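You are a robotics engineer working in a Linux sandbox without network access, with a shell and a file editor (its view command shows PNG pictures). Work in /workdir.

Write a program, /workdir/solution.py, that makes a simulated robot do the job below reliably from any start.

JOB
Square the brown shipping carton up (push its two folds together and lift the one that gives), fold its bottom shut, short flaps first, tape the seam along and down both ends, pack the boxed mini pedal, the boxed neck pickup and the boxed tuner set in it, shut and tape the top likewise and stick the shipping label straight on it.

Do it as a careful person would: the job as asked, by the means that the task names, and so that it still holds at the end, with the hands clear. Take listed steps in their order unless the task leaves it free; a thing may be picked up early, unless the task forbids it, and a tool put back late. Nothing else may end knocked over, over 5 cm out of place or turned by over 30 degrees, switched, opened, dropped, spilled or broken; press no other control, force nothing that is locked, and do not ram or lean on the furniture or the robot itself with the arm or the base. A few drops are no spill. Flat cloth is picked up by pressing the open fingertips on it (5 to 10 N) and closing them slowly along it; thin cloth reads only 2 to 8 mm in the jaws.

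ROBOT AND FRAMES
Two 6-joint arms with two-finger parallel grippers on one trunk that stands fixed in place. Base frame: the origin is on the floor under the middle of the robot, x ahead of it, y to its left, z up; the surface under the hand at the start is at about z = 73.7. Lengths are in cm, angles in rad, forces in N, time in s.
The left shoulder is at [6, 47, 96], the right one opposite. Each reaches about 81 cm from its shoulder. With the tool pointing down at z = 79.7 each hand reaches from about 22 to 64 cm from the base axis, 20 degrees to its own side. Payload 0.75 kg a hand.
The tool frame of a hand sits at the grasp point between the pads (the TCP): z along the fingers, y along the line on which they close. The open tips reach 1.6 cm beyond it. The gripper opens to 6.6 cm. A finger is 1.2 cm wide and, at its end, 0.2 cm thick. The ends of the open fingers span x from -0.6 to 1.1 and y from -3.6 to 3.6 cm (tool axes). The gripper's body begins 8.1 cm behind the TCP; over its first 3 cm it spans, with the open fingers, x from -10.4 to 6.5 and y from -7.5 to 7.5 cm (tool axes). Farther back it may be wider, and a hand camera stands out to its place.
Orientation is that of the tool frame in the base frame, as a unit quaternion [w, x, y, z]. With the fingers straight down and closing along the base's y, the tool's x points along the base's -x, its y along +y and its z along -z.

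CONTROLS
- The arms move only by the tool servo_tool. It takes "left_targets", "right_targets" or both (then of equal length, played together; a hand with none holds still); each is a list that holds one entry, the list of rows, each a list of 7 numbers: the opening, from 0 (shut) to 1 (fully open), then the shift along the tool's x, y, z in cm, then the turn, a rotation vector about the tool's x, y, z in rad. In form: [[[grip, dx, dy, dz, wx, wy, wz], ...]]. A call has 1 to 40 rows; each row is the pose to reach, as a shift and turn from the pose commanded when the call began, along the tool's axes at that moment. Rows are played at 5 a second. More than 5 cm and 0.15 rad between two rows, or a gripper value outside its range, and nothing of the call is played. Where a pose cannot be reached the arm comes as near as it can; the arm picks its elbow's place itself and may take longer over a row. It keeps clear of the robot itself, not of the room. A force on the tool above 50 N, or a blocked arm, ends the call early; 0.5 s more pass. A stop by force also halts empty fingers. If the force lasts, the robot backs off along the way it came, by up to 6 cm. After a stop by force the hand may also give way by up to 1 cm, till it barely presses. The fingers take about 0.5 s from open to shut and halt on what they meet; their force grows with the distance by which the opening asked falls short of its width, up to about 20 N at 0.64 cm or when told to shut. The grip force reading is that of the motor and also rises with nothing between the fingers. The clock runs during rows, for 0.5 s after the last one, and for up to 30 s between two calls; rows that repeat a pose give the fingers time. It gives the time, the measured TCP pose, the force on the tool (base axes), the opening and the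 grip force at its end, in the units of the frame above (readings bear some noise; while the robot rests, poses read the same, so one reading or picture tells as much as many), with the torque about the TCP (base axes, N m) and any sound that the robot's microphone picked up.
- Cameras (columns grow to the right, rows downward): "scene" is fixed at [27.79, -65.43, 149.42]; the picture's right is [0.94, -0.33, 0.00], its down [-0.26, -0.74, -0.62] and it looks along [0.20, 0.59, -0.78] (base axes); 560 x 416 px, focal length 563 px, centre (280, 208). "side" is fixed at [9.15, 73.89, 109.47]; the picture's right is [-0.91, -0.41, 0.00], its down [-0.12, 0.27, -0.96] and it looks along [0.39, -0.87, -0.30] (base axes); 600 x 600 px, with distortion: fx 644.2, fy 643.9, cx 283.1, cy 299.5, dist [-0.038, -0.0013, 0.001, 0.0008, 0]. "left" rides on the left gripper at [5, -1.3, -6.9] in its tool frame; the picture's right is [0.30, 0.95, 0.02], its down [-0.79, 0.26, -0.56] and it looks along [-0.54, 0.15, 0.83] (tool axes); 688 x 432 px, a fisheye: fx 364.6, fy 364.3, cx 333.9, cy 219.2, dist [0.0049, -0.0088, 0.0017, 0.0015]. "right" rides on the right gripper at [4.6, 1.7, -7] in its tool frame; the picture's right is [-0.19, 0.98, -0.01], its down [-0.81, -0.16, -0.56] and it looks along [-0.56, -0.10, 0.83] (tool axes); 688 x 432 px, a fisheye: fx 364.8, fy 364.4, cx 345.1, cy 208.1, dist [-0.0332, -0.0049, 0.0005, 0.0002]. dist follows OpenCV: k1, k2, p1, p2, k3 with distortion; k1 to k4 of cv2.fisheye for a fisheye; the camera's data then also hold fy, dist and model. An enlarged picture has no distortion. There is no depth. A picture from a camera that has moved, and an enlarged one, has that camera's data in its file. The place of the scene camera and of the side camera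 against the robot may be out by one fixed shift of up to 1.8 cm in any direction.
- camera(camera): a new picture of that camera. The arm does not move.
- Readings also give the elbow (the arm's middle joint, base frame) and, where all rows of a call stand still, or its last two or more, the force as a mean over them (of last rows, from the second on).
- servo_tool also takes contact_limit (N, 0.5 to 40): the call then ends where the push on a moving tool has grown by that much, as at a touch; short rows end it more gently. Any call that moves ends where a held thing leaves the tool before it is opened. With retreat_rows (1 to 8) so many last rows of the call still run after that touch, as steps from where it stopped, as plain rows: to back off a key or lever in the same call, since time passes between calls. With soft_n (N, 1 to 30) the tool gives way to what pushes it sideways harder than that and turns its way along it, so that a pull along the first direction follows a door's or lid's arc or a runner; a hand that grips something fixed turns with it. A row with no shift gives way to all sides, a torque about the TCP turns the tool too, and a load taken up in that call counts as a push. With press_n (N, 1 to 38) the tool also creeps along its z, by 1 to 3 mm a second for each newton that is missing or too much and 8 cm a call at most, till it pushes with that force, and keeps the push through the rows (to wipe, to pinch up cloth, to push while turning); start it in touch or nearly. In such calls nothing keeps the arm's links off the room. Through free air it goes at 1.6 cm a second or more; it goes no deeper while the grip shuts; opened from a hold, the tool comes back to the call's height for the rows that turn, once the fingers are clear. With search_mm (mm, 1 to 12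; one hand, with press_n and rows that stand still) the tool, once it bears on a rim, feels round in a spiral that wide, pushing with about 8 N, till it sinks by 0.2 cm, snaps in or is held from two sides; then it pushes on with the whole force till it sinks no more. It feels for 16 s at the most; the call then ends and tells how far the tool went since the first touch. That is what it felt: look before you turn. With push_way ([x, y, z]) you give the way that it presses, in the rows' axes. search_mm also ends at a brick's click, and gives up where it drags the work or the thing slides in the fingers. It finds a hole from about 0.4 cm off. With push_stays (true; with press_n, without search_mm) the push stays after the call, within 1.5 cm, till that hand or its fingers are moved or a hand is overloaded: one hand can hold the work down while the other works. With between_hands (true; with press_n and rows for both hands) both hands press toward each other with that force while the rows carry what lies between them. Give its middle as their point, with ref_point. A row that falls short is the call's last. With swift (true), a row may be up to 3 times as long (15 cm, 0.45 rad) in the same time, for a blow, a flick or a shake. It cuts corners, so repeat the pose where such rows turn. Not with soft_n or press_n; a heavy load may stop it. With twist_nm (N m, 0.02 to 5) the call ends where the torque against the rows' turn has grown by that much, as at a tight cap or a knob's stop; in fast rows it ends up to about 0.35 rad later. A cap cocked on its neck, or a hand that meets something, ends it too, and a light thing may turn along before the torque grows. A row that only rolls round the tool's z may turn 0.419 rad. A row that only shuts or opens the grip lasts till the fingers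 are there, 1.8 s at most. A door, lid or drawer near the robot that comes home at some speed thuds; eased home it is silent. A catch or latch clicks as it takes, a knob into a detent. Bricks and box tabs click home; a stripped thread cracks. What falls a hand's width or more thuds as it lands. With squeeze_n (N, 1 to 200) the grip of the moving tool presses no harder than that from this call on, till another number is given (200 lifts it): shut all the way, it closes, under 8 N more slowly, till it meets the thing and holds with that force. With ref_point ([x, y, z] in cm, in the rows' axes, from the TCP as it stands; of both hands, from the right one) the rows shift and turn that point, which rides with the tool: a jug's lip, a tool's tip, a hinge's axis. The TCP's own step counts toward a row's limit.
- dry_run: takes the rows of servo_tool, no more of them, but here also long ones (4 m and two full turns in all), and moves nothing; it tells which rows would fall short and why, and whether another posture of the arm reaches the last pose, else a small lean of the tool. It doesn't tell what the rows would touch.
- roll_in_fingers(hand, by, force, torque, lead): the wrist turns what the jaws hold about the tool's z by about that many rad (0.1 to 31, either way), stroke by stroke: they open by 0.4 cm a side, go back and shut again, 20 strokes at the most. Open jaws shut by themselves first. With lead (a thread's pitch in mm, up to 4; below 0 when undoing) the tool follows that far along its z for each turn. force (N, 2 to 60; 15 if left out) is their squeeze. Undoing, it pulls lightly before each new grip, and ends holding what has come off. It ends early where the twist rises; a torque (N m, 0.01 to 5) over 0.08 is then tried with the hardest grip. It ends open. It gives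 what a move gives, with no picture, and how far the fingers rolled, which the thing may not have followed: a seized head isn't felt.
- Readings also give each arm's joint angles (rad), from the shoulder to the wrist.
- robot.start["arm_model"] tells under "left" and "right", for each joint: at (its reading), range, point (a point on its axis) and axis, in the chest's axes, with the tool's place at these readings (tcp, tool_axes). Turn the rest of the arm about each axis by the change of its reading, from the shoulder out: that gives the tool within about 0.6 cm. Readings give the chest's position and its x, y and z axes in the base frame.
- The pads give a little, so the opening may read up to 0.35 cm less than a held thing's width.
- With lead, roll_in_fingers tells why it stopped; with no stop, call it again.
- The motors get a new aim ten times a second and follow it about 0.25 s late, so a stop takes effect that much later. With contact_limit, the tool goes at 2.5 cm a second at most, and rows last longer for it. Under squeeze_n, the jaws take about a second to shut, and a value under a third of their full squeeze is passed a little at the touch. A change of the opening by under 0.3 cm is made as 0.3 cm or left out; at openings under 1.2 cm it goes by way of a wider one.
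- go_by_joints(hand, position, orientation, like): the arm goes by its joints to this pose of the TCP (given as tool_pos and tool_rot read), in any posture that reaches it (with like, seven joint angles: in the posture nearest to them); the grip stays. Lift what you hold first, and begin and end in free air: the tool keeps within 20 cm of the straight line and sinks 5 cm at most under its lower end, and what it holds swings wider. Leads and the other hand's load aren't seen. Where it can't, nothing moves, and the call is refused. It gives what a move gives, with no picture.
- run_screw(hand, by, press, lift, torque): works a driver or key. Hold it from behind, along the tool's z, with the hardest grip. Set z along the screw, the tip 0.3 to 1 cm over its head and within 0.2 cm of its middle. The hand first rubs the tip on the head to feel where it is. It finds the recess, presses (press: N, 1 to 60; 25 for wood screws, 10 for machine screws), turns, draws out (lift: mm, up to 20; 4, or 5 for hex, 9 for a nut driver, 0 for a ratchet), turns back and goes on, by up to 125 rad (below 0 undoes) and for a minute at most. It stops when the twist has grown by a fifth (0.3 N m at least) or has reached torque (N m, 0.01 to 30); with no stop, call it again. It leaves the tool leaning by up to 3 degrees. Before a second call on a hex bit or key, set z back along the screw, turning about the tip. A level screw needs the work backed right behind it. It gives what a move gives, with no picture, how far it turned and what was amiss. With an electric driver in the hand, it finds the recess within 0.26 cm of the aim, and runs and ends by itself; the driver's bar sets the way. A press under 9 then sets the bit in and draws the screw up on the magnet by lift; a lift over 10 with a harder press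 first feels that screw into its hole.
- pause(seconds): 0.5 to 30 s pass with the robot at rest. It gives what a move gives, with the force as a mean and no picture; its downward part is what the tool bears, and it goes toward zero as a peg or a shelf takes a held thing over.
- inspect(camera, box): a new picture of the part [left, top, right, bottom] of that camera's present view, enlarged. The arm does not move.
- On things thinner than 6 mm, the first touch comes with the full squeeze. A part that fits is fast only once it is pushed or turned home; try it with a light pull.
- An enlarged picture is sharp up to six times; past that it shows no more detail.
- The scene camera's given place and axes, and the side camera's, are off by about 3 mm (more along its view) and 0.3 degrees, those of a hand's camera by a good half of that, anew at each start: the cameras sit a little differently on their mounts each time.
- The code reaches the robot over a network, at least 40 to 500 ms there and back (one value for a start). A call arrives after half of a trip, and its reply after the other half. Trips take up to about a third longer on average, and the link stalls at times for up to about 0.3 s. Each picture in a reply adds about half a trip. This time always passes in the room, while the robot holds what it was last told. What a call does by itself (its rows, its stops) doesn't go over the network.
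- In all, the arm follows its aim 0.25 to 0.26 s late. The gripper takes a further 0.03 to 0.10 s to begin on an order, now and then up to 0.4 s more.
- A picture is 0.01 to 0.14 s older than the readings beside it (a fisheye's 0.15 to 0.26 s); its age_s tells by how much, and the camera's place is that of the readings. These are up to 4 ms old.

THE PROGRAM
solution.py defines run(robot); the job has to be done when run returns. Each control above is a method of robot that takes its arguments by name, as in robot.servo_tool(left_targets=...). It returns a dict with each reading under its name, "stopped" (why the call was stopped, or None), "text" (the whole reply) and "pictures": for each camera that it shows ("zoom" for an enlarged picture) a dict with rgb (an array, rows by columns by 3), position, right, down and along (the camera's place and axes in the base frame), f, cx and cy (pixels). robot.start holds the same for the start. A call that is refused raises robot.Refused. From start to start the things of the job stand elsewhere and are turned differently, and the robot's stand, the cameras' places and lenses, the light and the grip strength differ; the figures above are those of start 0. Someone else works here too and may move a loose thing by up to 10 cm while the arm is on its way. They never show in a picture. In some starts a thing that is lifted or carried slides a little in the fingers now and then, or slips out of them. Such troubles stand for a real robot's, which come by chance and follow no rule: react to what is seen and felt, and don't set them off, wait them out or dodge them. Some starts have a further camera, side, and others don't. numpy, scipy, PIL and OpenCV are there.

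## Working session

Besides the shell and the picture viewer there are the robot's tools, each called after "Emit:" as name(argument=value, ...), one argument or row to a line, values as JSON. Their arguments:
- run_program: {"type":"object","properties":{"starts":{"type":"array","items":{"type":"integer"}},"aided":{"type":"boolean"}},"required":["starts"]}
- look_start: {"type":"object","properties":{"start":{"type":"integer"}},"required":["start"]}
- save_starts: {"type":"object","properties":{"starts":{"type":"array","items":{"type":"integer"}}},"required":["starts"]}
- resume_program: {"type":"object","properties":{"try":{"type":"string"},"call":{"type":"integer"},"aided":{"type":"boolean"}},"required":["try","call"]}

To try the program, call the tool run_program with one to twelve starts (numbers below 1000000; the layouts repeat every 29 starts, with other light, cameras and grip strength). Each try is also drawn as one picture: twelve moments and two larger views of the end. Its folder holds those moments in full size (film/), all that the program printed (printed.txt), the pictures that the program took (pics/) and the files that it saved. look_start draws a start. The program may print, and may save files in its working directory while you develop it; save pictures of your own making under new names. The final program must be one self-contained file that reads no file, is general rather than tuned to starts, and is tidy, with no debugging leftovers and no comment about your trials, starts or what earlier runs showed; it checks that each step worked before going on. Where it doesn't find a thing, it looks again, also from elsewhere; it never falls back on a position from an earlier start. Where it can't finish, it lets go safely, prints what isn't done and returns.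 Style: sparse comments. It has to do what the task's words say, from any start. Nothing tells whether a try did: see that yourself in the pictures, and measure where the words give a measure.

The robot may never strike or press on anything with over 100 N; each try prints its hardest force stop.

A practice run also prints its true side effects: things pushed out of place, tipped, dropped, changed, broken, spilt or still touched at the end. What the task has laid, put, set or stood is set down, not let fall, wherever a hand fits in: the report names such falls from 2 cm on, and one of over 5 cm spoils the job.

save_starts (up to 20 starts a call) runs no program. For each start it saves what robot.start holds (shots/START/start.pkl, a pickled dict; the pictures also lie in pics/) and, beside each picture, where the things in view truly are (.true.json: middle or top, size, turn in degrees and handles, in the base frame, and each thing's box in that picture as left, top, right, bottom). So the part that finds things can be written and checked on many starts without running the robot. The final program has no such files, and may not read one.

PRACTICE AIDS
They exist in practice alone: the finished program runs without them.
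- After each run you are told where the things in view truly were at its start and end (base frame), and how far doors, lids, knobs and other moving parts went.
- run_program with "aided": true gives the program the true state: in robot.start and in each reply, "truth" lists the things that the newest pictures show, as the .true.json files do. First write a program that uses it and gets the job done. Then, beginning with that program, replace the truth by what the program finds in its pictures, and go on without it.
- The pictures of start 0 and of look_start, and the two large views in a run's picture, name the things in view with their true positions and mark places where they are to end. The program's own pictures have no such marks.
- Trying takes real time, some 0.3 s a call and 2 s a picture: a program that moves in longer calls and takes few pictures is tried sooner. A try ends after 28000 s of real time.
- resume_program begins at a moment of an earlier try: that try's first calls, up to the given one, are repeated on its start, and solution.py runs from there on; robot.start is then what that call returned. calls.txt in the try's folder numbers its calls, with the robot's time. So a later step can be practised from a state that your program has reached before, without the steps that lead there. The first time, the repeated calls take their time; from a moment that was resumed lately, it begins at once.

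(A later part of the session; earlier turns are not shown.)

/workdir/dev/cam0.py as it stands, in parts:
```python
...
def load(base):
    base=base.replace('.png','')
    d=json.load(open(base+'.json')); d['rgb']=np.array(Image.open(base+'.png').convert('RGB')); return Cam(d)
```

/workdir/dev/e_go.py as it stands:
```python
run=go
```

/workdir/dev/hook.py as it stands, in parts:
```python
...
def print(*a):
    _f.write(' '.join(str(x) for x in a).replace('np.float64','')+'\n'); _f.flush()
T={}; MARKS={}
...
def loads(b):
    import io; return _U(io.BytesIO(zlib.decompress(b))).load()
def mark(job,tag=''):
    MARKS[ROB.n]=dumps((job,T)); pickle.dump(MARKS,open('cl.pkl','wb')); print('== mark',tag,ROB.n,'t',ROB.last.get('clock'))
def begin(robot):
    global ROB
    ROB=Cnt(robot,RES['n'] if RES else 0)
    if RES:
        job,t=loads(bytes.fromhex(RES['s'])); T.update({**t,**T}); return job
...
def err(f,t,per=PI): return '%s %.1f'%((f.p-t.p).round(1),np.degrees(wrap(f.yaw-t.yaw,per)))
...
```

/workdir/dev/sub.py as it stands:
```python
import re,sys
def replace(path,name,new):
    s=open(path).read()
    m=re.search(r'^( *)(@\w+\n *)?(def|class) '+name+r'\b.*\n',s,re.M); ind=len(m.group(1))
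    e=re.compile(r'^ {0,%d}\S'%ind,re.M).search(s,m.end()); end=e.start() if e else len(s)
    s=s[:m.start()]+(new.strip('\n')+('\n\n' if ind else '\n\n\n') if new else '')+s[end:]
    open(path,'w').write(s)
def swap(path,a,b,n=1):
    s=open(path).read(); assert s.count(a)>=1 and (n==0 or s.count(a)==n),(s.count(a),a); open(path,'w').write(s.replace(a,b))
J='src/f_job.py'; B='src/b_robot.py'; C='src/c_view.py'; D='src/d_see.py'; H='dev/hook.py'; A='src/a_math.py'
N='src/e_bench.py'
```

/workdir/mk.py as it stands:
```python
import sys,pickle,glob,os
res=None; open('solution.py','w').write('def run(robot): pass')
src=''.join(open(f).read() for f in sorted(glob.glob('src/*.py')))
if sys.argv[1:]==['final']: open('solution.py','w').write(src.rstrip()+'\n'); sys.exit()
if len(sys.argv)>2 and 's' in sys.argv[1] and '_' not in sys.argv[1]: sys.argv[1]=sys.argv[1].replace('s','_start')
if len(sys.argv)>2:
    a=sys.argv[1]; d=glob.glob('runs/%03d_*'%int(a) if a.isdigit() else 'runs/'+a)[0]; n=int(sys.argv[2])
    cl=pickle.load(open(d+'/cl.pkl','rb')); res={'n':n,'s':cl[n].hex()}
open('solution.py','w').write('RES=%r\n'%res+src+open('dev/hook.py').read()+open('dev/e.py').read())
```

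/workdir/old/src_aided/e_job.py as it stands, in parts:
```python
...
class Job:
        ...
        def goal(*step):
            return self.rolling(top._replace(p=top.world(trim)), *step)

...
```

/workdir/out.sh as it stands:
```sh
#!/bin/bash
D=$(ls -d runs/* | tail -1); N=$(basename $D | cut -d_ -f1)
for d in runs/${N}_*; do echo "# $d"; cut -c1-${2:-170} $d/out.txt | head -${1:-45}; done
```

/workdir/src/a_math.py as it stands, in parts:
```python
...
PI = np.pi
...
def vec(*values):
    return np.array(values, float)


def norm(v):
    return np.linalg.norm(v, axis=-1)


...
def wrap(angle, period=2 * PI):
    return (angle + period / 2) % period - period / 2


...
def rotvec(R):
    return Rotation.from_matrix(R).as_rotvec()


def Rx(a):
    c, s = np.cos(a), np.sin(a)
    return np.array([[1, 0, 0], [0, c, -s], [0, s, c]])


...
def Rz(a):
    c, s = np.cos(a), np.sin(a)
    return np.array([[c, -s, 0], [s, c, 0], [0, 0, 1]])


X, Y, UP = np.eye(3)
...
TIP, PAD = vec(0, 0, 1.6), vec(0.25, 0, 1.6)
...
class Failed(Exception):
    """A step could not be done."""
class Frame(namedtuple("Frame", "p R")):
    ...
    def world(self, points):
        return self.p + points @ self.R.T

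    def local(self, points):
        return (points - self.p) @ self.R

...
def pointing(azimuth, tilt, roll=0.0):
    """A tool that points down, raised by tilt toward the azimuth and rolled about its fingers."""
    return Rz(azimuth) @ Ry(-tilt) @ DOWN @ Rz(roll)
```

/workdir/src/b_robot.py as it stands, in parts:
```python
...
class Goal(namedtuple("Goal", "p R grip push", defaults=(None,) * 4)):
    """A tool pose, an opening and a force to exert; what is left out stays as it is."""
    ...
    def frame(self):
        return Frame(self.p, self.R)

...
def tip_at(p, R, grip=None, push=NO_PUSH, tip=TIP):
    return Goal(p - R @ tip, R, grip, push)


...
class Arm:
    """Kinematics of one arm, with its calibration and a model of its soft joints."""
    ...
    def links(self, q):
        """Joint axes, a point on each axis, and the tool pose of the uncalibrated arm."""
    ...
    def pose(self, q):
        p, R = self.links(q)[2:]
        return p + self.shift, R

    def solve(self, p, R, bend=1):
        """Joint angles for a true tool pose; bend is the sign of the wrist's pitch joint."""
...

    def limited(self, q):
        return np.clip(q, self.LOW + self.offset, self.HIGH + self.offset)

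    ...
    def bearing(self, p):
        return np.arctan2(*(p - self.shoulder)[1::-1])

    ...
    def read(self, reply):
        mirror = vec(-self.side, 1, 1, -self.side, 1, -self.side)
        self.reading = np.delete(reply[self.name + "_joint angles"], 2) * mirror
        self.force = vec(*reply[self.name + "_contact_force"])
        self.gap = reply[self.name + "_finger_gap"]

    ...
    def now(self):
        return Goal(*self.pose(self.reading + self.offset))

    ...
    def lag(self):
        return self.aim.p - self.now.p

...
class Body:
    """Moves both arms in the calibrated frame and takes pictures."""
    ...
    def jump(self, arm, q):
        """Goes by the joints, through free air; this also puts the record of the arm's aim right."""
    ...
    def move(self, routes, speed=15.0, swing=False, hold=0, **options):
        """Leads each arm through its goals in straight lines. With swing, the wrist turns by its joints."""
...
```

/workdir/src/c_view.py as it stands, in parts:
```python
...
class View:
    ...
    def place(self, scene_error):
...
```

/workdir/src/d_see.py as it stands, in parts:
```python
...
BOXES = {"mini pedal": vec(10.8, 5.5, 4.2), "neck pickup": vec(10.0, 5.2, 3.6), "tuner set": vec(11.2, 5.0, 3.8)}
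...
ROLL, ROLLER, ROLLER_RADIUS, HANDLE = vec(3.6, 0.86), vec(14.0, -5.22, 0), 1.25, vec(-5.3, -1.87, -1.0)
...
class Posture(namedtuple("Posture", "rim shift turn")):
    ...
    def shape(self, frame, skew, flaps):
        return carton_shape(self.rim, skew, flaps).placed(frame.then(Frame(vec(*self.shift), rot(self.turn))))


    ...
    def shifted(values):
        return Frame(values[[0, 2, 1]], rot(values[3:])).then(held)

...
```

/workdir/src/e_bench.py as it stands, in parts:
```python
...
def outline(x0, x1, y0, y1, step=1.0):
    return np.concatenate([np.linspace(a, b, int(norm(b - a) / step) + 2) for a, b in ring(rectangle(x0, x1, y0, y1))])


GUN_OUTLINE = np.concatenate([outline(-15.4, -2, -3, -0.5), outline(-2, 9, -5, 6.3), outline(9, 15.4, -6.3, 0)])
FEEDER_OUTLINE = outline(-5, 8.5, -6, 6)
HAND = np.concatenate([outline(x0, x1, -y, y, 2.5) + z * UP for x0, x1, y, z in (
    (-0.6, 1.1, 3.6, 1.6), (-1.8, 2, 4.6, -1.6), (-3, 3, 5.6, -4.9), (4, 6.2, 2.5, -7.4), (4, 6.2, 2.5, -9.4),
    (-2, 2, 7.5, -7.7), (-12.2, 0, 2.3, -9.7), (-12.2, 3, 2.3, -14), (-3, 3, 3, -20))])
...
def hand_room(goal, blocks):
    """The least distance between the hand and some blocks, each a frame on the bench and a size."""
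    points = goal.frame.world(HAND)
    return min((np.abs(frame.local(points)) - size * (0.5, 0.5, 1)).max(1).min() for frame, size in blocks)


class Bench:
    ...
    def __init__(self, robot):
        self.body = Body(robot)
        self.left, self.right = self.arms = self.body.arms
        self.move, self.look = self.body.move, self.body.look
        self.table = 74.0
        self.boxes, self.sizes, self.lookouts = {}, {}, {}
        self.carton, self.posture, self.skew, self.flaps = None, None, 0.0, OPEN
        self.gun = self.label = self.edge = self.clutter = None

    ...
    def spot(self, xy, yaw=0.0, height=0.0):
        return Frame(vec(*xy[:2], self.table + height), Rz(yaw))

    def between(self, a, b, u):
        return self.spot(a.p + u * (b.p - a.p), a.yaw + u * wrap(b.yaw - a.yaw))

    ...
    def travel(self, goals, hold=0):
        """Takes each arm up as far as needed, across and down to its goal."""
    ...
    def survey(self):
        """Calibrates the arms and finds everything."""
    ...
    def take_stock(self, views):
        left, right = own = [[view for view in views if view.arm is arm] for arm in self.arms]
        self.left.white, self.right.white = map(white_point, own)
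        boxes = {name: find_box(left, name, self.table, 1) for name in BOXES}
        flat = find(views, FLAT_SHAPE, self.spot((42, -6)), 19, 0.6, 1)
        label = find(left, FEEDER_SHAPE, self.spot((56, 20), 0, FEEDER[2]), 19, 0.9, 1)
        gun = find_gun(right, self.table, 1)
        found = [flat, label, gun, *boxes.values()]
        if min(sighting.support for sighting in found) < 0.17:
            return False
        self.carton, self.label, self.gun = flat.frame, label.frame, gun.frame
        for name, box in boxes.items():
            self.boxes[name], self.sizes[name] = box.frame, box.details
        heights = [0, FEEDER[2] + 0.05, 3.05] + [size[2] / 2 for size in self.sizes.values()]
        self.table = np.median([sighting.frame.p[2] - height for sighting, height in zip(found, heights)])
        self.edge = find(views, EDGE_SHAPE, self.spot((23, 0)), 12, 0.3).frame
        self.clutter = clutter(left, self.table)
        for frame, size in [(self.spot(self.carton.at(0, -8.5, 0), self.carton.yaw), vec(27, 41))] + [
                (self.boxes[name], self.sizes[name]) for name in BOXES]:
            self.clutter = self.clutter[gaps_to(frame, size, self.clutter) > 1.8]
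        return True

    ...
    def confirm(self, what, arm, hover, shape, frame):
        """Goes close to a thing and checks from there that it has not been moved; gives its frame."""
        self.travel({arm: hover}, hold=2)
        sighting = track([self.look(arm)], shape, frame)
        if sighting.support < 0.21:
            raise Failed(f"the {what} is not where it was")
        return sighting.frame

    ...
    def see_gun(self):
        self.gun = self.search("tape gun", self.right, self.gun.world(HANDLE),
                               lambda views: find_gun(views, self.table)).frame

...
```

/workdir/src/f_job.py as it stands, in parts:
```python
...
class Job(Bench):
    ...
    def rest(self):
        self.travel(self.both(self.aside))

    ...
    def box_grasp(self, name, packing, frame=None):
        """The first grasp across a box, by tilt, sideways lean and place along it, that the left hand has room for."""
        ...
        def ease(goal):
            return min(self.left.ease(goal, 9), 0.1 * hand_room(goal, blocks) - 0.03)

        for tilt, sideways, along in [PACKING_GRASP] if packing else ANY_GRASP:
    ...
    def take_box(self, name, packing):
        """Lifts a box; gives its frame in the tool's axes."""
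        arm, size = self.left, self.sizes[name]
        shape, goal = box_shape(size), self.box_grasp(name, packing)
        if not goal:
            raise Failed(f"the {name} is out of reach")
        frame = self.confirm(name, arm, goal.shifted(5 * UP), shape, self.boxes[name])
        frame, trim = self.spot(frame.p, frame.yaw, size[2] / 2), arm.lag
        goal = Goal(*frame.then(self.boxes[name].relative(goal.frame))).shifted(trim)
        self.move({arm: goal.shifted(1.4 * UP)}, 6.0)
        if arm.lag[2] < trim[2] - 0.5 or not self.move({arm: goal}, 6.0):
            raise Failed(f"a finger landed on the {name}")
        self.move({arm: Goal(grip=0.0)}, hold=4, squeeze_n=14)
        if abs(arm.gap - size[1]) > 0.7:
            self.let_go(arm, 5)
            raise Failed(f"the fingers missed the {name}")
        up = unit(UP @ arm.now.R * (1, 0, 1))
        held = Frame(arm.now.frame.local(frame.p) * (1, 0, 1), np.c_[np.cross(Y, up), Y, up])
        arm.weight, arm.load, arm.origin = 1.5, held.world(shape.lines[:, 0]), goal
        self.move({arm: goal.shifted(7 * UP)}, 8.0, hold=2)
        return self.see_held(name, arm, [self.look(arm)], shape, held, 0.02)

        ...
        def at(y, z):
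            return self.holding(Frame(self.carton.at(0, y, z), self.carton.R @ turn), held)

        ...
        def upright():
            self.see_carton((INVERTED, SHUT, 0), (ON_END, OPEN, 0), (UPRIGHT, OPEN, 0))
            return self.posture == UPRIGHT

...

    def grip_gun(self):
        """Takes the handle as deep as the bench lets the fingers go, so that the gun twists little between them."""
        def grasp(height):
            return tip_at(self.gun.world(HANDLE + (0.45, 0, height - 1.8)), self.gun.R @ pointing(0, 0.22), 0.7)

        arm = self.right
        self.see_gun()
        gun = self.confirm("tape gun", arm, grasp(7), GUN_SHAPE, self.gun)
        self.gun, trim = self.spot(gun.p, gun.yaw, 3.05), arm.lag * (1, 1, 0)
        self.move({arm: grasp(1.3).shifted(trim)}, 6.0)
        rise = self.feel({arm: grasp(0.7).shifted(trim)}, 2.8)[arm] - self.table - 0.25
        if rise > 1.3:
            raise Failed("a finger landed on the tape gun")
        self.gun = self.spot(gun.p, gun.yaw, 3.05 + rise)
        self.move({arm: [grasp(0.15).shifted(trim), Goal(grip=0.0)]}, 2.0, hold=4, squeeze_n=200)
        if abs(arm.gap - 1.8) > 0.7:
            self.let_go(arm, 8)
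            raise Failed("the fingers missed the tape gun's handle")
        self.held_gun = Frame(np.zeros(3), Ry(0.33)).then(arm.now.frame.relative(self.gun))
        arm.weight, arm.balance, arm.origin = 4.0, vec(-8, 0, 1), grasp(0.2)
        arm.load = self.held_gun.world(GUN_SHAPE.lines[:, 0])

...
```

```bash
cd /workdir && grep -l "robot's body" runs/*/out.txt; f=$(grep -l "robot's body" runs/1[2-5]*/out.txt | head -1); grep -B3 -A3 -m2 "robot's body" $f | cut -c1-150; sed -n 136,205p src/f_job.py; grep -n "def pointing" -A4 src/a_math.py
```

```text
runs/104_start4/out.txt
runs/125_start11/out.txt
 see up 371 [0.35, 0.35] [38.5 -5.5] -1.53 [ 2.  1. -2. -1.] -3.0 ([1, 1, -1, -1], '[ 0.3 -0.4  0. ] -0.3')
 see centre neck pickup [] [] [-2.3 -4.9  3. ] [-1.8 -5.   2.7]
 see up 377 [0.19] [38.5 -5.3] -1.53 [ 1.  1. -1. -1.] -1.9 ([1, 1, -1, -1], '[ 0.2 -0.2  0. ] -0.5')
  ! 379 ["left hand out of reach, approached as far as the arm can: row 1 (row 1: the arm would meet the robot's body; short by 1.3 cm and 0.035 rad)"
  ! 383 ["left hand out of reach, approached as far as the arm can: row 6 (row 6: the arm would meet the robot's body; short by 1.3 cm and 0.035 rad)"
Setback: an arm was held up on its way
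   at 385 [] l lag=[ 0.  -0.   0.1] F=[ 1. -1. -1.] r lag=[ 0.  -0.   0.2] F=[13.  3. -2.] [4.6, 4.6]
  CLIP 385 right 6.7 [ 0.23  1.29  0.31  0.89  2.02 -1.96]
    def needed_room(self):
        """Points of the bench that the carton and the hands are going to pass over."""
        turning = [self.spot(self.HOME, a).at(r, 0, 0) for a in np.arange(0, 2 * PI, 0.1) for r in (5, 10, 14, 17.5)]
        room = [turning, self.spot(self.PACKING).world(outline(-SIDE - 1, SIDE + 1, -END, END + 1))]
        if not self.posture:
            board = level_grid(np.linspace(-14, 14, 15), np.linspace(-29, 12, 15), 0.0).reshape(-1, 3)
            swept, place = np.r_[board, outline(-2.5, 2.5, 12, 16.5)], self.opening_place()
            room += [self.between(self.carton, place, u).world(swept) for u in (0.5, 0.75, 1)]
        return np.concatenate(room)

    def in_the_way(self, name):
        room = gaps_to(self.boxes[name], self.sizes[name], self.needed_room()).min()
        return room < 0.7 or (not self.box_grasp(name, True) and self.box_grasp(name, False))

    def clear_bench(self):
        for name in sorted(BOXES, key=lambda name: -self.boxes[name].p[0]):
            if self.in_the_way(name):
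                self.achieve(lambda: self.park(name), tries=4)

    def neighbours(self, name):
        """Points of the things that a box must not be set on or pushed against."""
        points = [box_shape(self.sizes[other]).placed(self.boxes[other]).points() for other in BOXES if other != name]
        carton = outline(-END, END, -SIDE, SIDE) if self.posture else outline(-12, 12, -28, 11)
        return np.concatenate([self.label.world(FEEDER_OUTLINE), self.carton.world(carton), *points])

    def rake(self, name):
        """Presses the fingertips on a box that cannot be grasped, and slides it to where it can."""
        def press(frame, z, force=0.0):
            return tip_at(self.spot(frame.p, 0, size[2] + z).p, arm.upright(start.p), 0.0, -force * UP)

        def cost(path):
            pushed = sum((gaps_to(frame, size, others) < 0.3).sum() for frame in path)
            return len(path) + pushed + 0.1 * norm(path[-1].p[:2] - self.SHELF)

        arm, start, size = self.left, self.boxes[name], self.sizes[name]
        others = np.concatenate([self.neighbours(name)] + 20 * [self.label.world(FEEDER_OUTLINE)])
        paths = [[Frame(start.p + d * Rz(heading) @ X, start.R) for d in range(2, reach, 2)]
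                 for reach, heading in product((7, 11, 15, 19), np.arange(0, 2 * PI, 0.3))]
        for *_, before, end in sorted(paths, key=cost):
            if self.edge.local(end.p)[0] > 3 and all(self.box_grasp(name, False, frame) for frame in (before, end)):
                self.travel({arm: press(start, 2)})
                self.move({arm: [press(start, 0.4), press(start, 0.1, 5), press(end, 0.1, 5), press(end, 4)]}, 4.0)
                self.boxes[name] = end
                return

    def park(self, name):
        """Moves a box to a bare part of the bench from where it is easy to pack."""
        self.see_box(name)
        if not self.box_grasp(name, False):
            self.rake(name)
            self.see_box(name)
        size, taken = self.sizes[name], np.r_[self.needed_room(), self.neighbours(name)]

        def cost(place):
            overhang = 1 - self.edge.local(place.world(rectangle(-0.5, 0.5, -0.5, 0.5) * size))[:, 0].min()
            gaps = [gaps_to(place, size, points).min(initial=9) for points in (taken, self.clutter)]
            crowding = 2.5 - gaps[0], 0.8 - gaps[1], overhang
            return np.clip(crowding, 0, 9) @ (10, 40, 10) + 0.05 * norm(place.p[:2] - self.SHELF)

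        places = sorted((self.spot((x, y), yaw, size[2] / 2) for x in range(24, 64) for y in range(16, 50, 2)
                         for yaw in np.arange(-2.0, 1.2, 0.22)), key=cost)
        held = self.take_box(name, False)
        for place in places[:600]:
            goal = self.holding(place, held)
            if self.left.ease(goal, 6) > 0.03 and self.box_grasp(name, True, place):
                self.set_down(goal)
                self.boxes[name] = place
                return
        raise Failed(f"there is no room for the {name}")

86:def pointing(azimuth, tilt, roll=0.0):
87-    """A tool that points down, raised by tilt toward the azimuth and rolled about its fingers."""
88-    return Rz(azimuth) @ Ry(-tilt) @ DOWN @ Rz(roll)
89-
90-
```

```bash
cd /workdir && cat > dev/e.py <<'E'
def run(robot):
  try:
    import re
    b=Body(robot); a=b.left; rng=np.random.default_rng(0); out=[]
    b.jump(a,a.solve(vec(34,26,90),pointing(-0.6,0.2)))
    while len(out)<900:
        az,tilt,side=rng.uniform(-2.6,1.2),rng.choice([0.43,0.43,0,0.2,0.6]),rng.choice([0,0,0,-.2,.2])
        g=tip_at(vec(rng.uniform(23,36),rng.uniform(14,50),rng.uniform(74,78)),Rz(az)@Rx(side)@pointing(0,tilt),1.0)
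        if a.ease(g,3)<0.02: continue
        p0,R0=a.sent; top=g.shifted(9*UP); rows=[]
        for u in np.linspace(0,1,13)[1:]:
            p,R=a.pose(a.between(a.aim,top,u,True)); rows.append(np.r_[1,(p-p0)@R0,rotvec(R0.T@R)].tolist())
        for z in (6,3,0): rows.append(np.r_[1,(g.p+z*UP-p0)@R0,rotvec(R0.T@g.R)].tolist())
        r=robot.dry_run(left_targets=[rows]); out.append((g.p,g.R,az,tilt,side,r['text']))
    pickle.dump(out,open('dry.pkl','wb'))
  except Exception: print(traceback.format_exc()[-420:])
E
python3 mk.py
```

```text
(no output)
```

Emit:
run_program(
  starts=[210],
  aided=true,
)

```text
start 210: the program ran to its end; ended at 279 s after 901 calls; force stops 0; side effects: none; picture: runs/167_start210/film.png
truly, at the start (base frame, cm): brown shipping carton middle [42.2, 1.3, 74.8], turned -84.0 degrees; boxed mini pedal middle [37.8, 21.4, 76.8], turned 126.0 degrees; brown shipping carton inside top [37.8, 0.9, 83.5], turned -84.0 degrees; boxed neck pickup middle [39.3, 31.8, 76.5], turned -31.0 degrees; boxed tuner set middle [27.2, 24.8, 76.6], turned 110.0 degrees; shipping label middle [56.7, 27.4, 82.2], turned -84.0 degrees; power plug middle [44.3, 41.1, 75.3], turned -102.0 degrees; brown shipping carton front bottom flap middle [32.9, 0.4, 74.8], turned to 0.0 degrees (shut 90.0, open 0.0); brown shipping carton left bottom flap middle [32.9, 3.9, 75.5], turned to 0.0 degrees (shut 90.0, open 0.0); power plug middle [37.6, 42.2, 75.2], turned -120.0 degrees; brown shipping carton back bottom flap middle [34.5, -16.5, 75.8], turned to 0.0 degrees (shut 90.0, open 0.0); label feeder middle [59.3, 27.6, 78.4], turned -84.0 degrees; power lead middle [32.0, 40.4, 75.1]; brown shipping carton right bottom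 flap middle [35.2, -19.9, 75.1], turned to -0.0 degrees (shut 90.0, open 0.0); brown shipping carton left wall middle [41.9, 4.8, 75.5], turned to 2.0 degrees (shut 90.0, open 0.0); brown shipping carton back wall middle [43.9, -15.6, 75.8], turned to 178.0 degrees (shut 90.0, open 0.0)
truly, at the end (base frame, cm): brown shipping carton middle [42.2, 1.3, 74.8], turned -84.0 degrees; boxed mini pedal middle [37.8, 21.4, 76.8], turned 126.0 degrees; brown shipping carton inside top [37.8, 0.9, 83.5], turned -84.0 degrees; boxed neck pickup middle [39.3, 31.8, 76.5], turned -31.0 degrees; boxed tuner set middle [27.2, 24.8, 76.6], turned 110.0 degrees; shipping label middle [56.7, 27.4, 82.2], turned -84.0 degrees; power lead middle [32.0, 40.4, 75.1]; power plug middle [37.6, 42.2, 75.2], turned -120.0 degrees; power plug middle [44.3, 41.1, 75.3], turned -102.0 degrees; brown shipping carton left bottom flap middle [32.9, 3.9, 75.5], turned to 0.0 degrees (shut 90.0, open 0.0); brown shipping carton left wall middle [41.9, 4.8, 75.5], turned to 2.0 degrees (shut 90.0, open 0.0); label feeder middle [59.3, 27.6, 78.4], turned -84.0 degrees; brown shipping carton front bottom flap middle [32.9, 0.4, 74.8], turned to 0.0 degrees (shut 90.0, open 0.0); patch plug middle [37.1, 52.5, 75.3], turned -75.0 degrees; brown shipping carton left top flap middle [50.8, 5.7, 75.5], turned to 0.0 degrees (shut 90.0, open 0.0); brown shipping carton back bottom flap middle [34.5, -16.5, 75.8], turned to 0.0 degrees (shut 90.0, open 0.0)
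truly, parts that move: brown shipping carton front bottom flap turns from 90 (shut) to 0 (open) degrees: 0 at the start, 0 to 0 on the way, 0 at the end; brown shipping carton left bottom flap turns from 90 (shut) to 0 (open) degrees: 0 at the start, 0 to 0 on the way, 0 at the end; brown shipping carton back bottom flap turns from 90 (shut) to 0 (open) degrees: 0 at the start, 0 to 0 on the way, 0 at the end; brown shipping carton right bottom flap turns from 90 (shut) to 0 (open) degrees: -0 at the start, -0 to -0 on the way, -0 at the end; brown shipping carton left wall turns from 90 (shut) to 0 (open) degrees: 2 at the start, 2 to 2 on the way, 2 at the end; brown shipping carton back wall turns from 90 (shut) to 0 (open) degrees: 178 at the start, 178 to 178 on the way, 178 at the end; brown shipping carton left top flap turns from 90 (shut) to 0 (open) degrees: 0 at the start, 0 to 0 on the way, 0 at the end
```

```bash
cd /workdir && cp old/solution_158.py solution.py; ./out.sh; python3 - <<'E'
import pickle,glob,collections,re
o=pickle.load(open(sorted(glob.glob('runs/*/dry.pkl'))[-1],'rb'))
for k,v in collections.Counter(re.sub(r'[\d.]+','#',t[-1])[:200] for t in o).most_common(8): print(v,k)
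E
```

```text
# runs/167_start210
776 every row is in reach
40 left hand would fall short: row # (row #: the arm would meet the robot's body; short by # cm and # rad; no clear posture reaches the last pose from here; it does with the tool turned by [-#, #, -#] ra
21 left hand would fall short: row # (row #: the arm would meet the robot's body; short by # cm and # rad; no clear posture reaches the last pose from here; it does with the tool turned by [-#, #, #] rad
14 left hand would fall short: row #, # (row #: the arm would meet the robot's body; short by # cm and # rad; no clear posture reaches the last pose from here; it does with the tool turned by [-#, #, #] 
13 left hand would fall short: row #, # (row #: the arm would meet the robot's body; short by # cm and # rad; no clear posture reaches the last pose from here; it does with the tool turned by [-#, #, -#]
6 left hand would fall short: row # (row #: the arm would meet the robot's body; short by # cm and # rad; no clear posture reaches the last pose from here; it does with the tool turned by [#, #, #] rad 
5 left hand would fall short: row # (row #: the arm would meet the robot's body; short by # cm and # rad; no clear posture reaches the last pose from here; it does with the tool turned by [#, #, -#] rad
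5 left hand would fall short: row #, # (row #: the arm would meet the robot's body; short by # cm and # rad; no clear posture reaches the last pose from here)
```

```bash
cd /workdir && cp dev/e_go.py dev/e.py; python3 - <<'E'
exec(open('dev/env.py').read())
o=pickle.load(open(sorted(glob.glob('runs/*/dry.pkl'))[-1],'rb'))
bad=np.array(["robot's body" in t[-1] for t in o]); print(bad.sum(),sum('every row' not in t[-1] for t in o))
a=Arm('left')
P=np.array([t[0] for t in o]); R=np.array([t[1] for t in o]); A=np.array([t[2:5] for t in o])
Q=np.array([a.solve(p,r) for p,r in zip(P,R)])
print(np.c_[P,A,Q[:,2]][bad].min(0),np.c_[P,A,Q[:,2]][bad].max(0))
H=np.array([Frame(p,r).world(HAND) for p,r in zip(P,R)])
res=[]
for x0 in np.arange(14,28,.25):
  for z0 in np.arange(74,90,.25):
    d=np.maximum(H[...,0]-x0,H[...,2]-z0).min(1)
    res.append((((d<0)!=bad).sum(),((d>=0)&bad).sum(),((d<0)&~bad).sum(),x0,z0))
print(sorted(res)[:5]); print(sorted(r for r in res if r[1]==0)[:5])
E
```

```text
123 124
[22.41 13.67 75.37 -2.36  0.   -0.2   1.81] [27.37 50.07 79.39  1.18  0.6   0.2   3.06]
[(np.int64(19), np.int64(11), np.int64(8), np.float64(17.75), np.float64(83.0)), (np.int64(21), np.int64(4), np.int64(17), np.float64(17.75), np.float64(83.5)), (np.int64(21), np.int64(17), np.int64(4), np.float64(17.5), np.float64(83.0)), (np.int64(22), np.int64(2), np.int64(20), np.float64(17.75), np.float64(83.75)), (np.int64(22), np.int64(7), np.int64(15), np.float64(18.0), np.float64(83.0))]
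[(np.int64(31), np.int64(0), np.int64(31), np.float64(18.0), np.float64(83.75)), (np.int64(36), np.int64(0), np.int64(36), np.float64(18.0), np.float64(84.0)), (np.int64(37), np.int64(0), np.int64(37), np.float64(18.0), np.float64(84.25)), (np.int64(38), np.int64(0), np.int64(38), np.float64(18.25), np.float64(83.5)), (np.int64(41), np.int64(0), np.int64(41), np.float64(17.5), np.float64(86.25))]
```

```bash
cd /workdir && sed -n 206,241p src/f_job.py && cat > dev/grasps.py <<'E'
exec(open('dev/env.py').read())
out={}; E=[]
for d in sorted(glob.glob('runs/1[2-5]*_start*/cl.pkl')):
    cl=pickle.load(open(d,'rb'))
    if min(cl)>60: continue
    j,t=loads(cl[min(cl)]); k=d.split('/')[1]
    out[k]=' '.join('%s%d%d'%(n[0],bool(j.box_grasp(n,True)),bool(j.box_grasp(n,False))) for n in BOXES)
    g=tip_at(j.gun.world(HANDLE+(0.45,0,-1.6)),j.gun.R@pointing(0,0.22),0.7); E.append(round(j.right.ease(g,7),2))
if sys.argv[1]=='save': pickle.dump(out,open('dev/grasps.pkl','wb')); print(np.sort(E)[:12])
else:
    old=pickle.load(open('dev/grasps.pkl','rb'))
    for k in out:
        if out[k]!=old[k]: print(k,int(k.split('start')[1])%29,old[k],'->',out[k])
print(len(out),len({int(k.split('start')[1])%29 for k in out}))
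E
python3 dev/grasps.py save
```

```text
    def stow(self, name, turn, route):
        """Takes a box into the carton; the route gives its middle's distance across the carton, and its height."""
        def at(y, z):
            return self.holding(Frame(self.carton.at(0, y, z), self.carton.R @ turn), held)

        arm = self.left
        if name == "mini pedal":
            self.shove()
        if not self.box_grasp(name, True):
            self.park(name)
            self.see_box(name)
        held, shape = self.take_box(name, True), box_shape(self.sizes[name])
        if not self.carton_unmoved(self.right):
            raise Failed("the carton has moved")
        held = self.see_held(name, arm, self.glance({arm: at(*route[0])}), shape, held, 0.02)
        self.move({arm: [at(*step) for step in route[:3]]}, 8.0)
        self.move({arm: [at(*step).shifted(arm.lag) for step in route[3:]]}, 4.0)
        seated = arm.now.frame.then(find_held([self.look(arm)], shape, arm.now.frame, held, 0.02).frame)
        if self.carton.local(seated.p)[2] > route[-1][1] + 1:
            self.move({arm: [at(*step) for step in route[2::-1]]}, 8.0)
            raise Failed(f"the {name} did not go all the way in")
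        arm.unload()
        room_to_settle = 1.3 * turn[2, 1] * self.carton.R @ turn @ Y
        loose = min(1.0, (self.sizes[name][1] + 1.4) / JAWS)
        self.move({arm: [Goal(grip=loose), Goal(arm.aim.p + room_to_settle)]}, 3.0, hold=3)
        self.move({arm: [Goal(arm.aim.p + 3 * self.carton.R @ turn @ UP), at(route[2][0], 23)]}, 8.0)

    def see_packed(self, name, place):
        near, shape = self.carton.then(place), box_shape(self.sizes[name])
        for turn, tilt in ((0, 0.45), (0.5, 0.4), (-0.3, 0.5)):
            views = self.glance({self.left: gaze(near.p, self.carton.yaw + turn, tilt, 34)})
            sighting = best(track(views, shape, Frame(near.p + x * self.carton.R[:, 0], near.R)) for x in range(-4, 5))
            if sighting.support > 0.2:
                self.boxes[name] = sighting.frame
                return

[0.06 0.11 0.12 0.13 0.15 0.17 0.19 0.21 0.22 0.22 0.23 0.25]
42 25
```

```bash
cd /workdir && python3 - <<'E'
exec(open('dev/sub.py').read())
swap(B,'''    def limited(self, q):
''','''    def as_read(self, goal):
        """The pose that the motors read when the tool is truly at a goal."""
        return Goal(*self.links(self.solve(*goal.frame) - self.offset)[2:])

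    def limited(self, q):
''')
swap(N,'''FEEDER_OUTLINE = outline(-5, 8.5, -6, 6)
''','''FEEDER_OUTLINE = outline(-5, 8.5, -6, 6)
TRUNK = Frame(np.zeros(3), np.eye(3)), vec(35, 200, 83.3)
''')
swap(J,'''            return min(self.left.ease(goal, 9), 0.1 * hand_room(goal, blocks) - 0.03)
''','''            room = min(hand_room(goal, blocks), hand_room(self.left.as_read(goal), [TRUNK]))
            return min(self.left.ease(goal, 9), 0.1 * room - 0.03)
''')
swap(J,'''        if arm.lag[2] < trim[2] - 0.5 or not self.move({arm: goal}, 6.0):
            raise Failed(f"a finger landed on the {name}")
''','''        if arm.lag[2] < trim[2] - 0.5:
            raise Failed(f"a finger landed on the {name}")
        if not self.move({arm: goal}, 6.0) and norm(goal.p - trim - arm.now.p) > 0.7:
            raise Failed(f"the fingers did not get down beside the {name}")
''')
swap(J,'''        self.see_gun()
        gun = self.confirm(''','''        self.see_gun()
        if arm.ease(grasp(0), 7) < -0.15:
            raise Failed("the tape gun's handle is out of reach")
        gun = self.confirm(''')
E
python3 dev/grasps.py diff; cat runs/1[2-5]*_start*/out.txt runs/15[089]_*/printed.txt 2>/dev/null | grep Setback | sort | uniq -c | sort -rn
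```

```text
42 25
     12 Setback: a thing slipped out of the fingers
     11 Setback: a finger landed on the tape gun
      9 Setback: it did not come out right
      6 Setback: an arm was held up on its way
      4 Setback: the fingers felt nothing
      3 Setback: the tuner set is not where it was
      2 Setback: the tape gun is not where it was
      2 Setback: the mini pedal is not where it was
      2 Setback: the label was not seen in the hand
      2 Setback: a finger landed on the tuner set
      1 Setback: the tape gun's roller did not get onto the top
      1 Setback: the tape gun was held up
      1 Setback: the tape gun has slid in the fingers
      1 Setback: the right wrist would not turn
      1 Setback: the neck pickup was not seen in the hand
      1 Setback: the neck pickup is not where it was
      1 Setback: the mini pedal was not seen in the hand
      1 Setback: a finger landed on the neck pickup
      1 Setback: a finger landed on the mini pedal
```

```bash
cd /workdir && grep -l "tape gun is not where" runs/1[2-5]*_start*/out.txt runs/15[089]_*/printed.txt; python3 - <<'E'
exec(open('dev/env.py').read())
g=Goal(vec(26.04,25.89,77.49),Rotation.from_quat([0.569,0.798,-0.111,0.166]).as_matrix()); print('s210',hand_room(g,[TRUNK]))
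rng=np.random.default_rng(0); seen=set(); tot=[]
for d in sorted(glob.glob('runs/1[2-5]*_start*/cl.pkl')):
    cl=pickle.load(open(d,'rb'))
    if min(cl)>60: continue
    j,t=loads(cl[min(cl)]); k=d.split('/')[1]; L=int(k.split('start')[1])%29
    r=[round(hand_room(j.left.as_read(g),[TRUNK]),1) for n in BOXES for g in [j.box_grasp(n,True) or j.box_grasp(n,False)] if g]
    if min(r)<2.5: print(k,L,min(r))
    j2,_=loads(cl[max(cl)])
    if norm(j2.gun.p-j.gun.p)>3: print(' moved',k,(j2.gun.p-j.gun.p).round(1),round(j2.gun.yaw-j.gun.yaw,2))
    if L in seen: continue
    seen.add(L); g0=j.gun; E=[]
    for _ in range(60):
        gun=j.spot(g0.p+Rz(rng.uniform(0,7))@X*rng.uniform(3,10),g0.yaw+rng.uniform(-.4,.4),3.05)
        if j.edge.local(gun.at(-15,0,0))[0]<0: continue
        g=tip_at(gun.world(HANDLE+(0.45,0,-1.8)),gun.R@pointing(0,0.22),0.7); E.append((j.right.ease(g,7),hand_room(g,[TRUNK])))
    tot+=E
tot=np.array(tot); print(len(tot),[(tot[:,0]<t).mean().round(3) for t in (0,-.05,-.15,-.3)],(tot[:,1]<.5).mean())
E
```

```text
runs/122_start13/out.txt
runs/151_start57/out.txt
s210 0.4059021712403137
122_start0 0 2.4
140_start46 17 2.1
140_start75 17 2.2
146_start58 0 2.2
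1433 [np.float64(0.008), np.float64(0.001), np.float64(0.0), np.float64(0.0)] 0.0027913468248429866
```

```bash
cd /workdir && sed -n '/^class View/,/def project/p' src/c_view.py; python3 - <<'E'
exec(open('dev/env.py').read())
cl=pickle.load(open('runs/122_start7/cl.pkl','rb')); j,t=loads(cl[min(cl)])
print([k for k in t if 'flap' not in k and 'wall' not in k])
def V(n):
    f='runs/159_start210/pics/%d_right'%n; d=json.load(open(f+'.json')); d['rgb']=cv2.imread(f+'.png')[...,::-1].copy(); return d
for n in (561,563):
    d=V(n); print(n,np.round(d['position'],1),np.round(d['along'],2),np.round(d['right'],2))
a=[cv2.imread('runs/159_start210/pics/563_right.png')[::-1,::-1]]
F=sorted(glob.glob('runs/159_start210/pics/*right.json'),key=lambda f:int(f.split('/')[-1].split('_')[0]))
f=[f for f in F if norm(vec(*json.load(open(f))['position'])-(37,-46,90))<6][0]; a.append(cv2.imread(f[:-4]+'png')[::-1,::-1])
b=cv2.imread('runs/159_start210/film/09_1322s.png'); h,w=b.shape[:2]; a.append(b[:int(.33*h),int(.3*w):int(.7*w)]*2)
cv2.imwrite('m.png',np.hstack([cv2.resize(x,(480,300),interpolation=cv2.INTER_AREA) for x in a]))
E
```

```text
class View:
    """One picture with the place and the lens of its camera."""

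    TINTS = {"orange": (23, 12, 0.55), "red": (0, 16, 0.5), "blue": (218, 25, 0.2), "green": (120, 34, 0.14)}

    def __init__(self, picture, arm):
        self.rgb, self.arm, self.maps = picture["rgb"], arm, {}
        u, _, vt = np.linalg.svd(np.array([picture["right"], picture["down"], picture["along"]], float).T)
        self.told = np.array(picture["position"], float), u @ vt
        self.focal = vec(picture["f"], picture.get("fy", picture["f"]))
        self.centre = vec(picture["cx"], picture["cy"]) - 0.5
        self.fisheye = np.array(picture["dist"], float) if picture.get("model") == "fisheye" else None
        if arm:
            self.reading, self.gap = arm.reading.copy(), arm.gap

    def place(self, scene_error):
        p, R = self.told
        error = scene_error
        if self.arm:
            told_p, told_R = self.arm.links(self.reading)[2:]
            true_p, true_R = self.arm.pose(self.reading + self.arm.offset)
            p, R, error = true_p + true_R @ told_R.T @ (p - told_p), true_R @ told_R.T @ R, self.arm.mount
        self.p, self.R = p + R @ error[:3], R @ rot(error[3:])

    def stretch(self, angle):
        k, a2 = self.fisheye, angle * angle
        return 1 + a2 * (k[0] + a2 * (k[1] + a2 * (k[2] + a2 * k[3])))

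    def project(self, points):
['brown shipping carton', 'boxed mini pedal', 'inside', 'boxed neck pickup', 'boxed tuner set', 'shipping label', 'power plug', 'power lead', 'label feeder', 'red tape gun', 'patch plug', 'patch lead']
561 [ 32.2 -48.8 113.4] [ 0.56  0.11 -0.82] [-0.28  0.96 -0.06]
563 [ 67.2 -34.7  89.7] [-0.67  0.38 -0.64] [-0.42 -0.9  -0.09]
```

View /workdir/m.png

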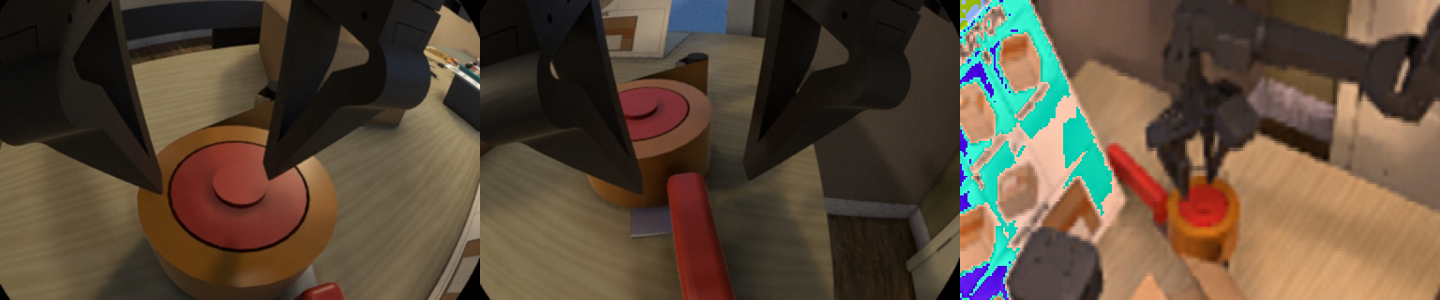

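```bash
cd /workdir && python3 - <<'E'
exec(open('dev/sub.py').read())
swap(J,'''    def grip_gun(self):
        """Takes the handle as deep as the bench lets the fingers go, so that the gun twists little between them."""
        def grasp(height):
            return tip_at(self.gun.world(HANDLE + (0.45, 0, height - 1.8)), self.gun.R @ pointing(0, 0.22), 0.7)

        arm = self.right
        self.see_gun()
        if arm.ease(grasp(0), 7) < -0.15:
            raise Failed("the tape gun's handle is out of reach")
''','''    def gun_grasp(self, height):
        return tip_at(self.gun.world(HANDLE + (0.45, 0, height - 1.8)), self.gun.R @ pointing(0, 0.22), 0.7)

    def slide_gun(self, target):
        """Pinches the hub of the roll and slides the gun over the bench."""
        def pinch(u, rise, grip, force=0.0):
            p = start + u * (end - start) + rise * UP
            return tip_at(p, arm.upright(p) @ Rz(turn * (0.5 - u * u)), grip, -force * UP, PAD)

        arm = self.right
        start, end = (self.spot(frame.at(*ROLL, 0), 0, 5.5).p for frame in (self.gun, target))
        turn = wrap(target.yaw - self.gun.yaw - arm.bearing(end) + arm.bearing(start))
        self.travel({arm: pinch(0, 3, 0.7)})
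        self.move({arm: [pinch(0, 0.4, 0.7), pinch(0, 0, 0.7, 5), Goal(grip=0.0)]}, 4.0, hold=4, squeeze_n=14)
        self.move({arm: [pinch(u, 0, 0.0, 5) for u in np.linspace(0, 1, 9)]}, 4.0)
        self.let_go(arm, 5, 0.7)

    def fetch_gun(self):
        """Finds the gun; one that lies out of reach or the wrong way round is slid back to its place."""
        for slides_left in (2, 1, 0):
            self.see_gun()
            if self.right.ease(self.gun_grasp(0), 7) > -0.1 and abs(wrap(self.gun.yaw - self.gun_place.yaw)) < 1:
                return
            if slides_left:
                self.slide_gun(self.gun_place)
        raise Failed("the tape gun's handle is out of reach")

    def grip_gun(self):
        """Takes the handle as deep as the bench lets the fingers go, so that the gun twists little between them."""
        arm, grasp = self.right, self.gun_grasp
        self.fetch_gun()
''')
swap(N,'self.gun = self.label = self.edge = self.clutter = None','self.gun = self.gun_place = self.label = self.edge = self.clutter = None')
swap(N,'''        self.carton, self.label, self.gun = flat.frame, label.frame, gun.frame
''','''        self.carton, self.label, self.gun, self.gun_place = flat.frame, label.frame, gun.frame, gun.frame
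''')
E
cat > dev/e.py <<'E'
def run(robot):
  try:
    j=begin(robot)
    if not j: j=Job(ROB); j.survey(); mark(j,'survey')
    lg=Job.let_go
    def let_go(s,a,*k): print('  gap',a.gap,a.lag.round(1)); lg(s,a,*k)
    Job.let_go=let_go
    print('home',j.gun.p.round(),round(j.gun.yaw,2))
    for hub,yaw in (((58,-42),2.5),((48,-44),-2.2)):
        t=j.spot(vec(*hub,0)-Rz(yaw)@vec(*ROLL,0),yaw,3.05)
        j.see_gun(); j.slide_gun(t); j.see_gun(); print('set',err(j.gun,t,2*PI))
        j.fetch_gun(); print('back',err(j.gun,j.gun_place,2*PI))
    j.rest()
  except Exception: print(traceback.format_exc()[-420:])
E
python3 mk.py
```

```text
(no output)
```

Emit:
run_program(
  starts=[210,215],
  aided=true,
)

```text
start 210: the program ran to its end; ended at 173 s after 68 calls; force stops 0; side effects: none; picture: runs/168_start210/film.png
truly, at the start (base frame, cm): brown shipping carton middle [42.2, 1.3, 74.8], turned -84.0 degrees; boxed mini pedal middle [37.8, 21.4, 76.8], turned 126.0 degrees; brown shipping carton inside top [37.8, 0.9, 83.5], turned -84.0 degrees; boxed neck pickup middle [39.3, 31.8, 76.5], turned -31.0 degrees; boxed tuner set middle [27.2, 24.8, 76.6], turned 110.0 degrees; shipping label middle [56.7, 27.4, 82.2], turned -84.0 degrees; power plug middle [44.3, 41.1, 75.3], turned -102.0 degrees; brown shipping carton front bottom flap middle [32.9, 0.4, 74.8], turned to 0.0 degrees (shut 90.0, open 0.0); brown shipping carton left bottom flap middle [32.9, 3.9, 75.5], turned to 0.0 degrees (shut 90.0, open 0.0); power plug middle [37.6, 42.2, 75.2], turned -120.0 degrees; brown shipping carton back bottom flap middle [34.5, -16.5, 75.8], turned to 0.0 degrees (shut 90.0, open 0.0); label feeder middle [59.3, 27.6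, 78.4], turned -84.0 degrees; power lead middle [32.0, 40.4, 75.1]; brown shipping carton right bottom flap middle [35.2, -19.9, 75.1], turned to -0.0 degrees (shut 90.0, open 0.0); brown shipping carton left wall middle [41.9, 4.8, 75.5], turned to 2.0 degrees (shut 90.0, open 0.0); brown shipping carton back wall middle [43.9, -15.6, 75.8], turned to 178.0 degrees (shut 90.0, open 0.0)
truly, at the end (base frame, cm): brown shipping carton middle [43.6, 7.1, 74.8], turned -80.0 degrees; boxed mini pedal middle [37.5, 24.4, 76.8], turned 126.0 degrees; brown shipping carton inside top [39.2, 6.3, 83.5], turned -80.0 degrees; boxed neck pickup middle [39.3, 31.8, 76.5], turned -31.0 degrees; boxed tuner set middle [27.2, 24.8, 76.6], turned 110.0 degrees; shipping label middle [56.7, 27.4, 82.2], turned -84.0 degrees; power lead middle [32.0, 40.4, 75.1]; power plug middle [37.6, 42.2, 75.2], turned -120.0 degrees; red tape gun middle [47.5, -39.4, 77.6], turned 5.0 degrees; power plug middle [44.3, 41.1, 75.3], turned -102.0 degrees; patch plug middle [37.1, 52.5, 75.3], turned -75.0 degrees; patch lead middle [25.7, 52.5, 75.0]; brown shipping carton right bottom flap middle [38.2, -14.6, 75.1], turned to -0.0 degrees (shut 90.0, open 0.0); brown shipping carton back bottom flap middle [37.2, -11.3, 75.8], turned to 0.0 degrees (shut 90.0, open 0.0); brown shipping carton left bottom flap middle [34.1, 9.0, 75.5], turned to 0.0 degrees (shut 90.0, open 0.0); brown shipping carton right wall middle [47.1, -13.1, 75.1], turned to 2.0 degrees (shut 90.0, open 0.0)
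truly, parts that move: brown shipping carton front bottom flap turns from 90 (shut) to 0 (open) degrees: 0 at the start, 0 to 0 on the way, 0 at the end; brown shipping carton left bottom flap turns from 90 (shut) to 0 (open) degrees: 0 at the start, 0 to 0 on the way, 0 at the end; brown shipping carton back bottom flap turns from 90 (shut) to 0 (open) degrees: 0 at the start, 0 to 0 on the way, 0 at the end; brown shipping carton right bottom flap turns from 90 (shut) to 0 (open) degrees: -0 at the start, -0 to -0 on the way, -0 at the end; brown shipping carton left wall turns from 90 (shut) to 0 (open) degrees: 2 at the start, 2 to 2 on the way, 2 at the end; brown shipping carton back wall turns from 90 (shut) to 0 (open) degrees: 178 at the start, 178 to 178 on the way, 178 at the end; brown shipping carton right wall turns from 90 (shut) to 0 (open) degrees: 2 at the start, 2 to 2 on the way, 2 at the end; brown shipping carton back top flap turns from 90 (shut) to 0 (open) degrees: 0 at the start, 0 to 0 on the way, 0 at the end

start 215: the program ran to its end; ended at 205 s after 84 calls; force stops 0; side effects: none; picture: runs/168_start215/film.png
truly, at the start (base frame, cm): brown shipping carton middle [48.5, -3.3, 74.3], turned -96.0 degrees; boxed mini pedal middle [38.9, 28.7, 76.3], turned 55.0 degrees; brown shipping carton inside top [44.1, -2.8, 83.0], turned -96.0 degrees; boxed neck pickup middle [33.6, 14.9, 76.0], turned 15.0 degrees; boxed tuner set middle [55.0, 18.5, 76.1], turned -62.0 degrees; shipping label middle [68.0, 16.0, 81.7], turned -67.0 degrees; brown shipping carton back bottom flap middle [37.4, -19.2, 75.3], turned to 0.0 degrees (shut 90.0, open 0.0); brown shipping carton right bottom flap middle [37.5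, -22.7, 74.6], turned to -0.0 degrees (shut 90.0, open 0.0); brown shipping carton front bottom flap middle [39.2, -2.3, 74.3], turned to 0.0 degrees (shut 90.0, open 0.0); brown shipping carton left bottom flap middle [40.0, 1.2, 75.0], turned to 0.0 degrees (shut 90.0, open 0.0); brown shipping carton back wall middle [46.8, -20.2, 75.3], turned to 178.0 degrees (shut 90.0, open 0.0); brown shipping carton left wall middle [48.9, 0.2, 75.0], turned to 2.0 degrees (shut 90.0, open 0.0); brown shipping carton back top flap middle [56.1, -21.1, 75.3], turned to 0.0 degrees (shut 90.0, open 0.0); red tape gun middle [38.7, -38.0, 77.1], turned -11.0 degrees; brown shipping carton right top flap middle [55.3, -24.6, 74.6], turned to -0.0 degrees (shut 90.0, open 0.0); brown shipping carton front top flap middle [57.9, -4.2, 74.3], turned to 0.0 degrees (shut 90.0, open 0.0)
truly, at the end (base frame, cm): brown shipping carton middle [51.7, 3.2, 74.3], turned -96.0 degrees; boxed mini pedal middle [38.9, 28.7, 76.3], turned 55.0 degrees; brown shipping carton inside top [47.2, 3.6, 83.0], turned -96.0 degrees; boxed neck pickup middle [33.5, 14.9, 76.0], turned 14.0 degrees; boxed tuner set middle [54.9, 20.9, 76.1], turned -61.0 degrees; shipping label middle [68.0, 16.0, 81.7], turned -67.0 degrees; red tape gun middle [38.5, -37.5, 77.1], turned -17.0 degrees; power lead middle [42.0, 42.9, 74.4]; power plug middle [49.7, 34.2, 74.7], turned -126.0 degrees; brown shipping carton right bottom flap middle [40.7, -16.3, 74.6], turned to -0.0 degrees (shut 90.0, open 0.0); patch plug middle [45.3, 49.1, 74.8], turned -144.0 degrees; brown shipping carton back bottom flap middle [40.6, -12.8, 75.3], turned to 0.0 degrees (shut 90.0, open 0.0); power plug middle [53.0, 46.8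, 74.7], turned -83.0 degrees; brown shipping carton back wall middle [50.0, -13.7, 75.3], turned to 178.0 degrees (shut 90.0, open 0.0); patch lead middle [41.9, 59.7, 74.5]; brown shipping carton left bottom flap middle [43.1, 7.6, 75.0], turned to 0.0 degrees (shut 90.0, open 0.0)
truly, parts that move: brown shipping carton back bottom flap turns from 90 (shut) to 0 (open) degrees: 0 at the start, 0 to 0 on the way, 0 at the end; brown shipping carton right bottom flap turns from 90 (shut) to 0 (open) degrees: -0 at the start, -0 to -0 on the way, -0 at the end; brown shipping carton front bottom flap turns from 90 (shut) to 0 (open) degrees: 0 at the start, 0 to 0 on the way, 0 at the end; brown shipping carton left bottom flap turns from 90 (shut) to 0 (open) degrees: 0 at the start, 0 to 0 on the way, 0 at the end; brown shipping carton back wall turns from 90 (shut) to 0 (open) degrees: 178 at the start, 178 to 178 on the way, 178 at the end; brown shipping carton left wall turns from 90 (shut) to 0 (open) degrees: 2 at the start, 2 to 2 on the way, 2 at the end; brown shipping carton back top flap turns from 90 (shut) to 0 (open) degrees: 0 at the start, 0 to 0 on the way, 0 at the end; brown shipping carton right top flap turns from 90 (shut) to 0 (open) degrees: -0 at the start, -0 to -0 on the way, -0 at the end
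```

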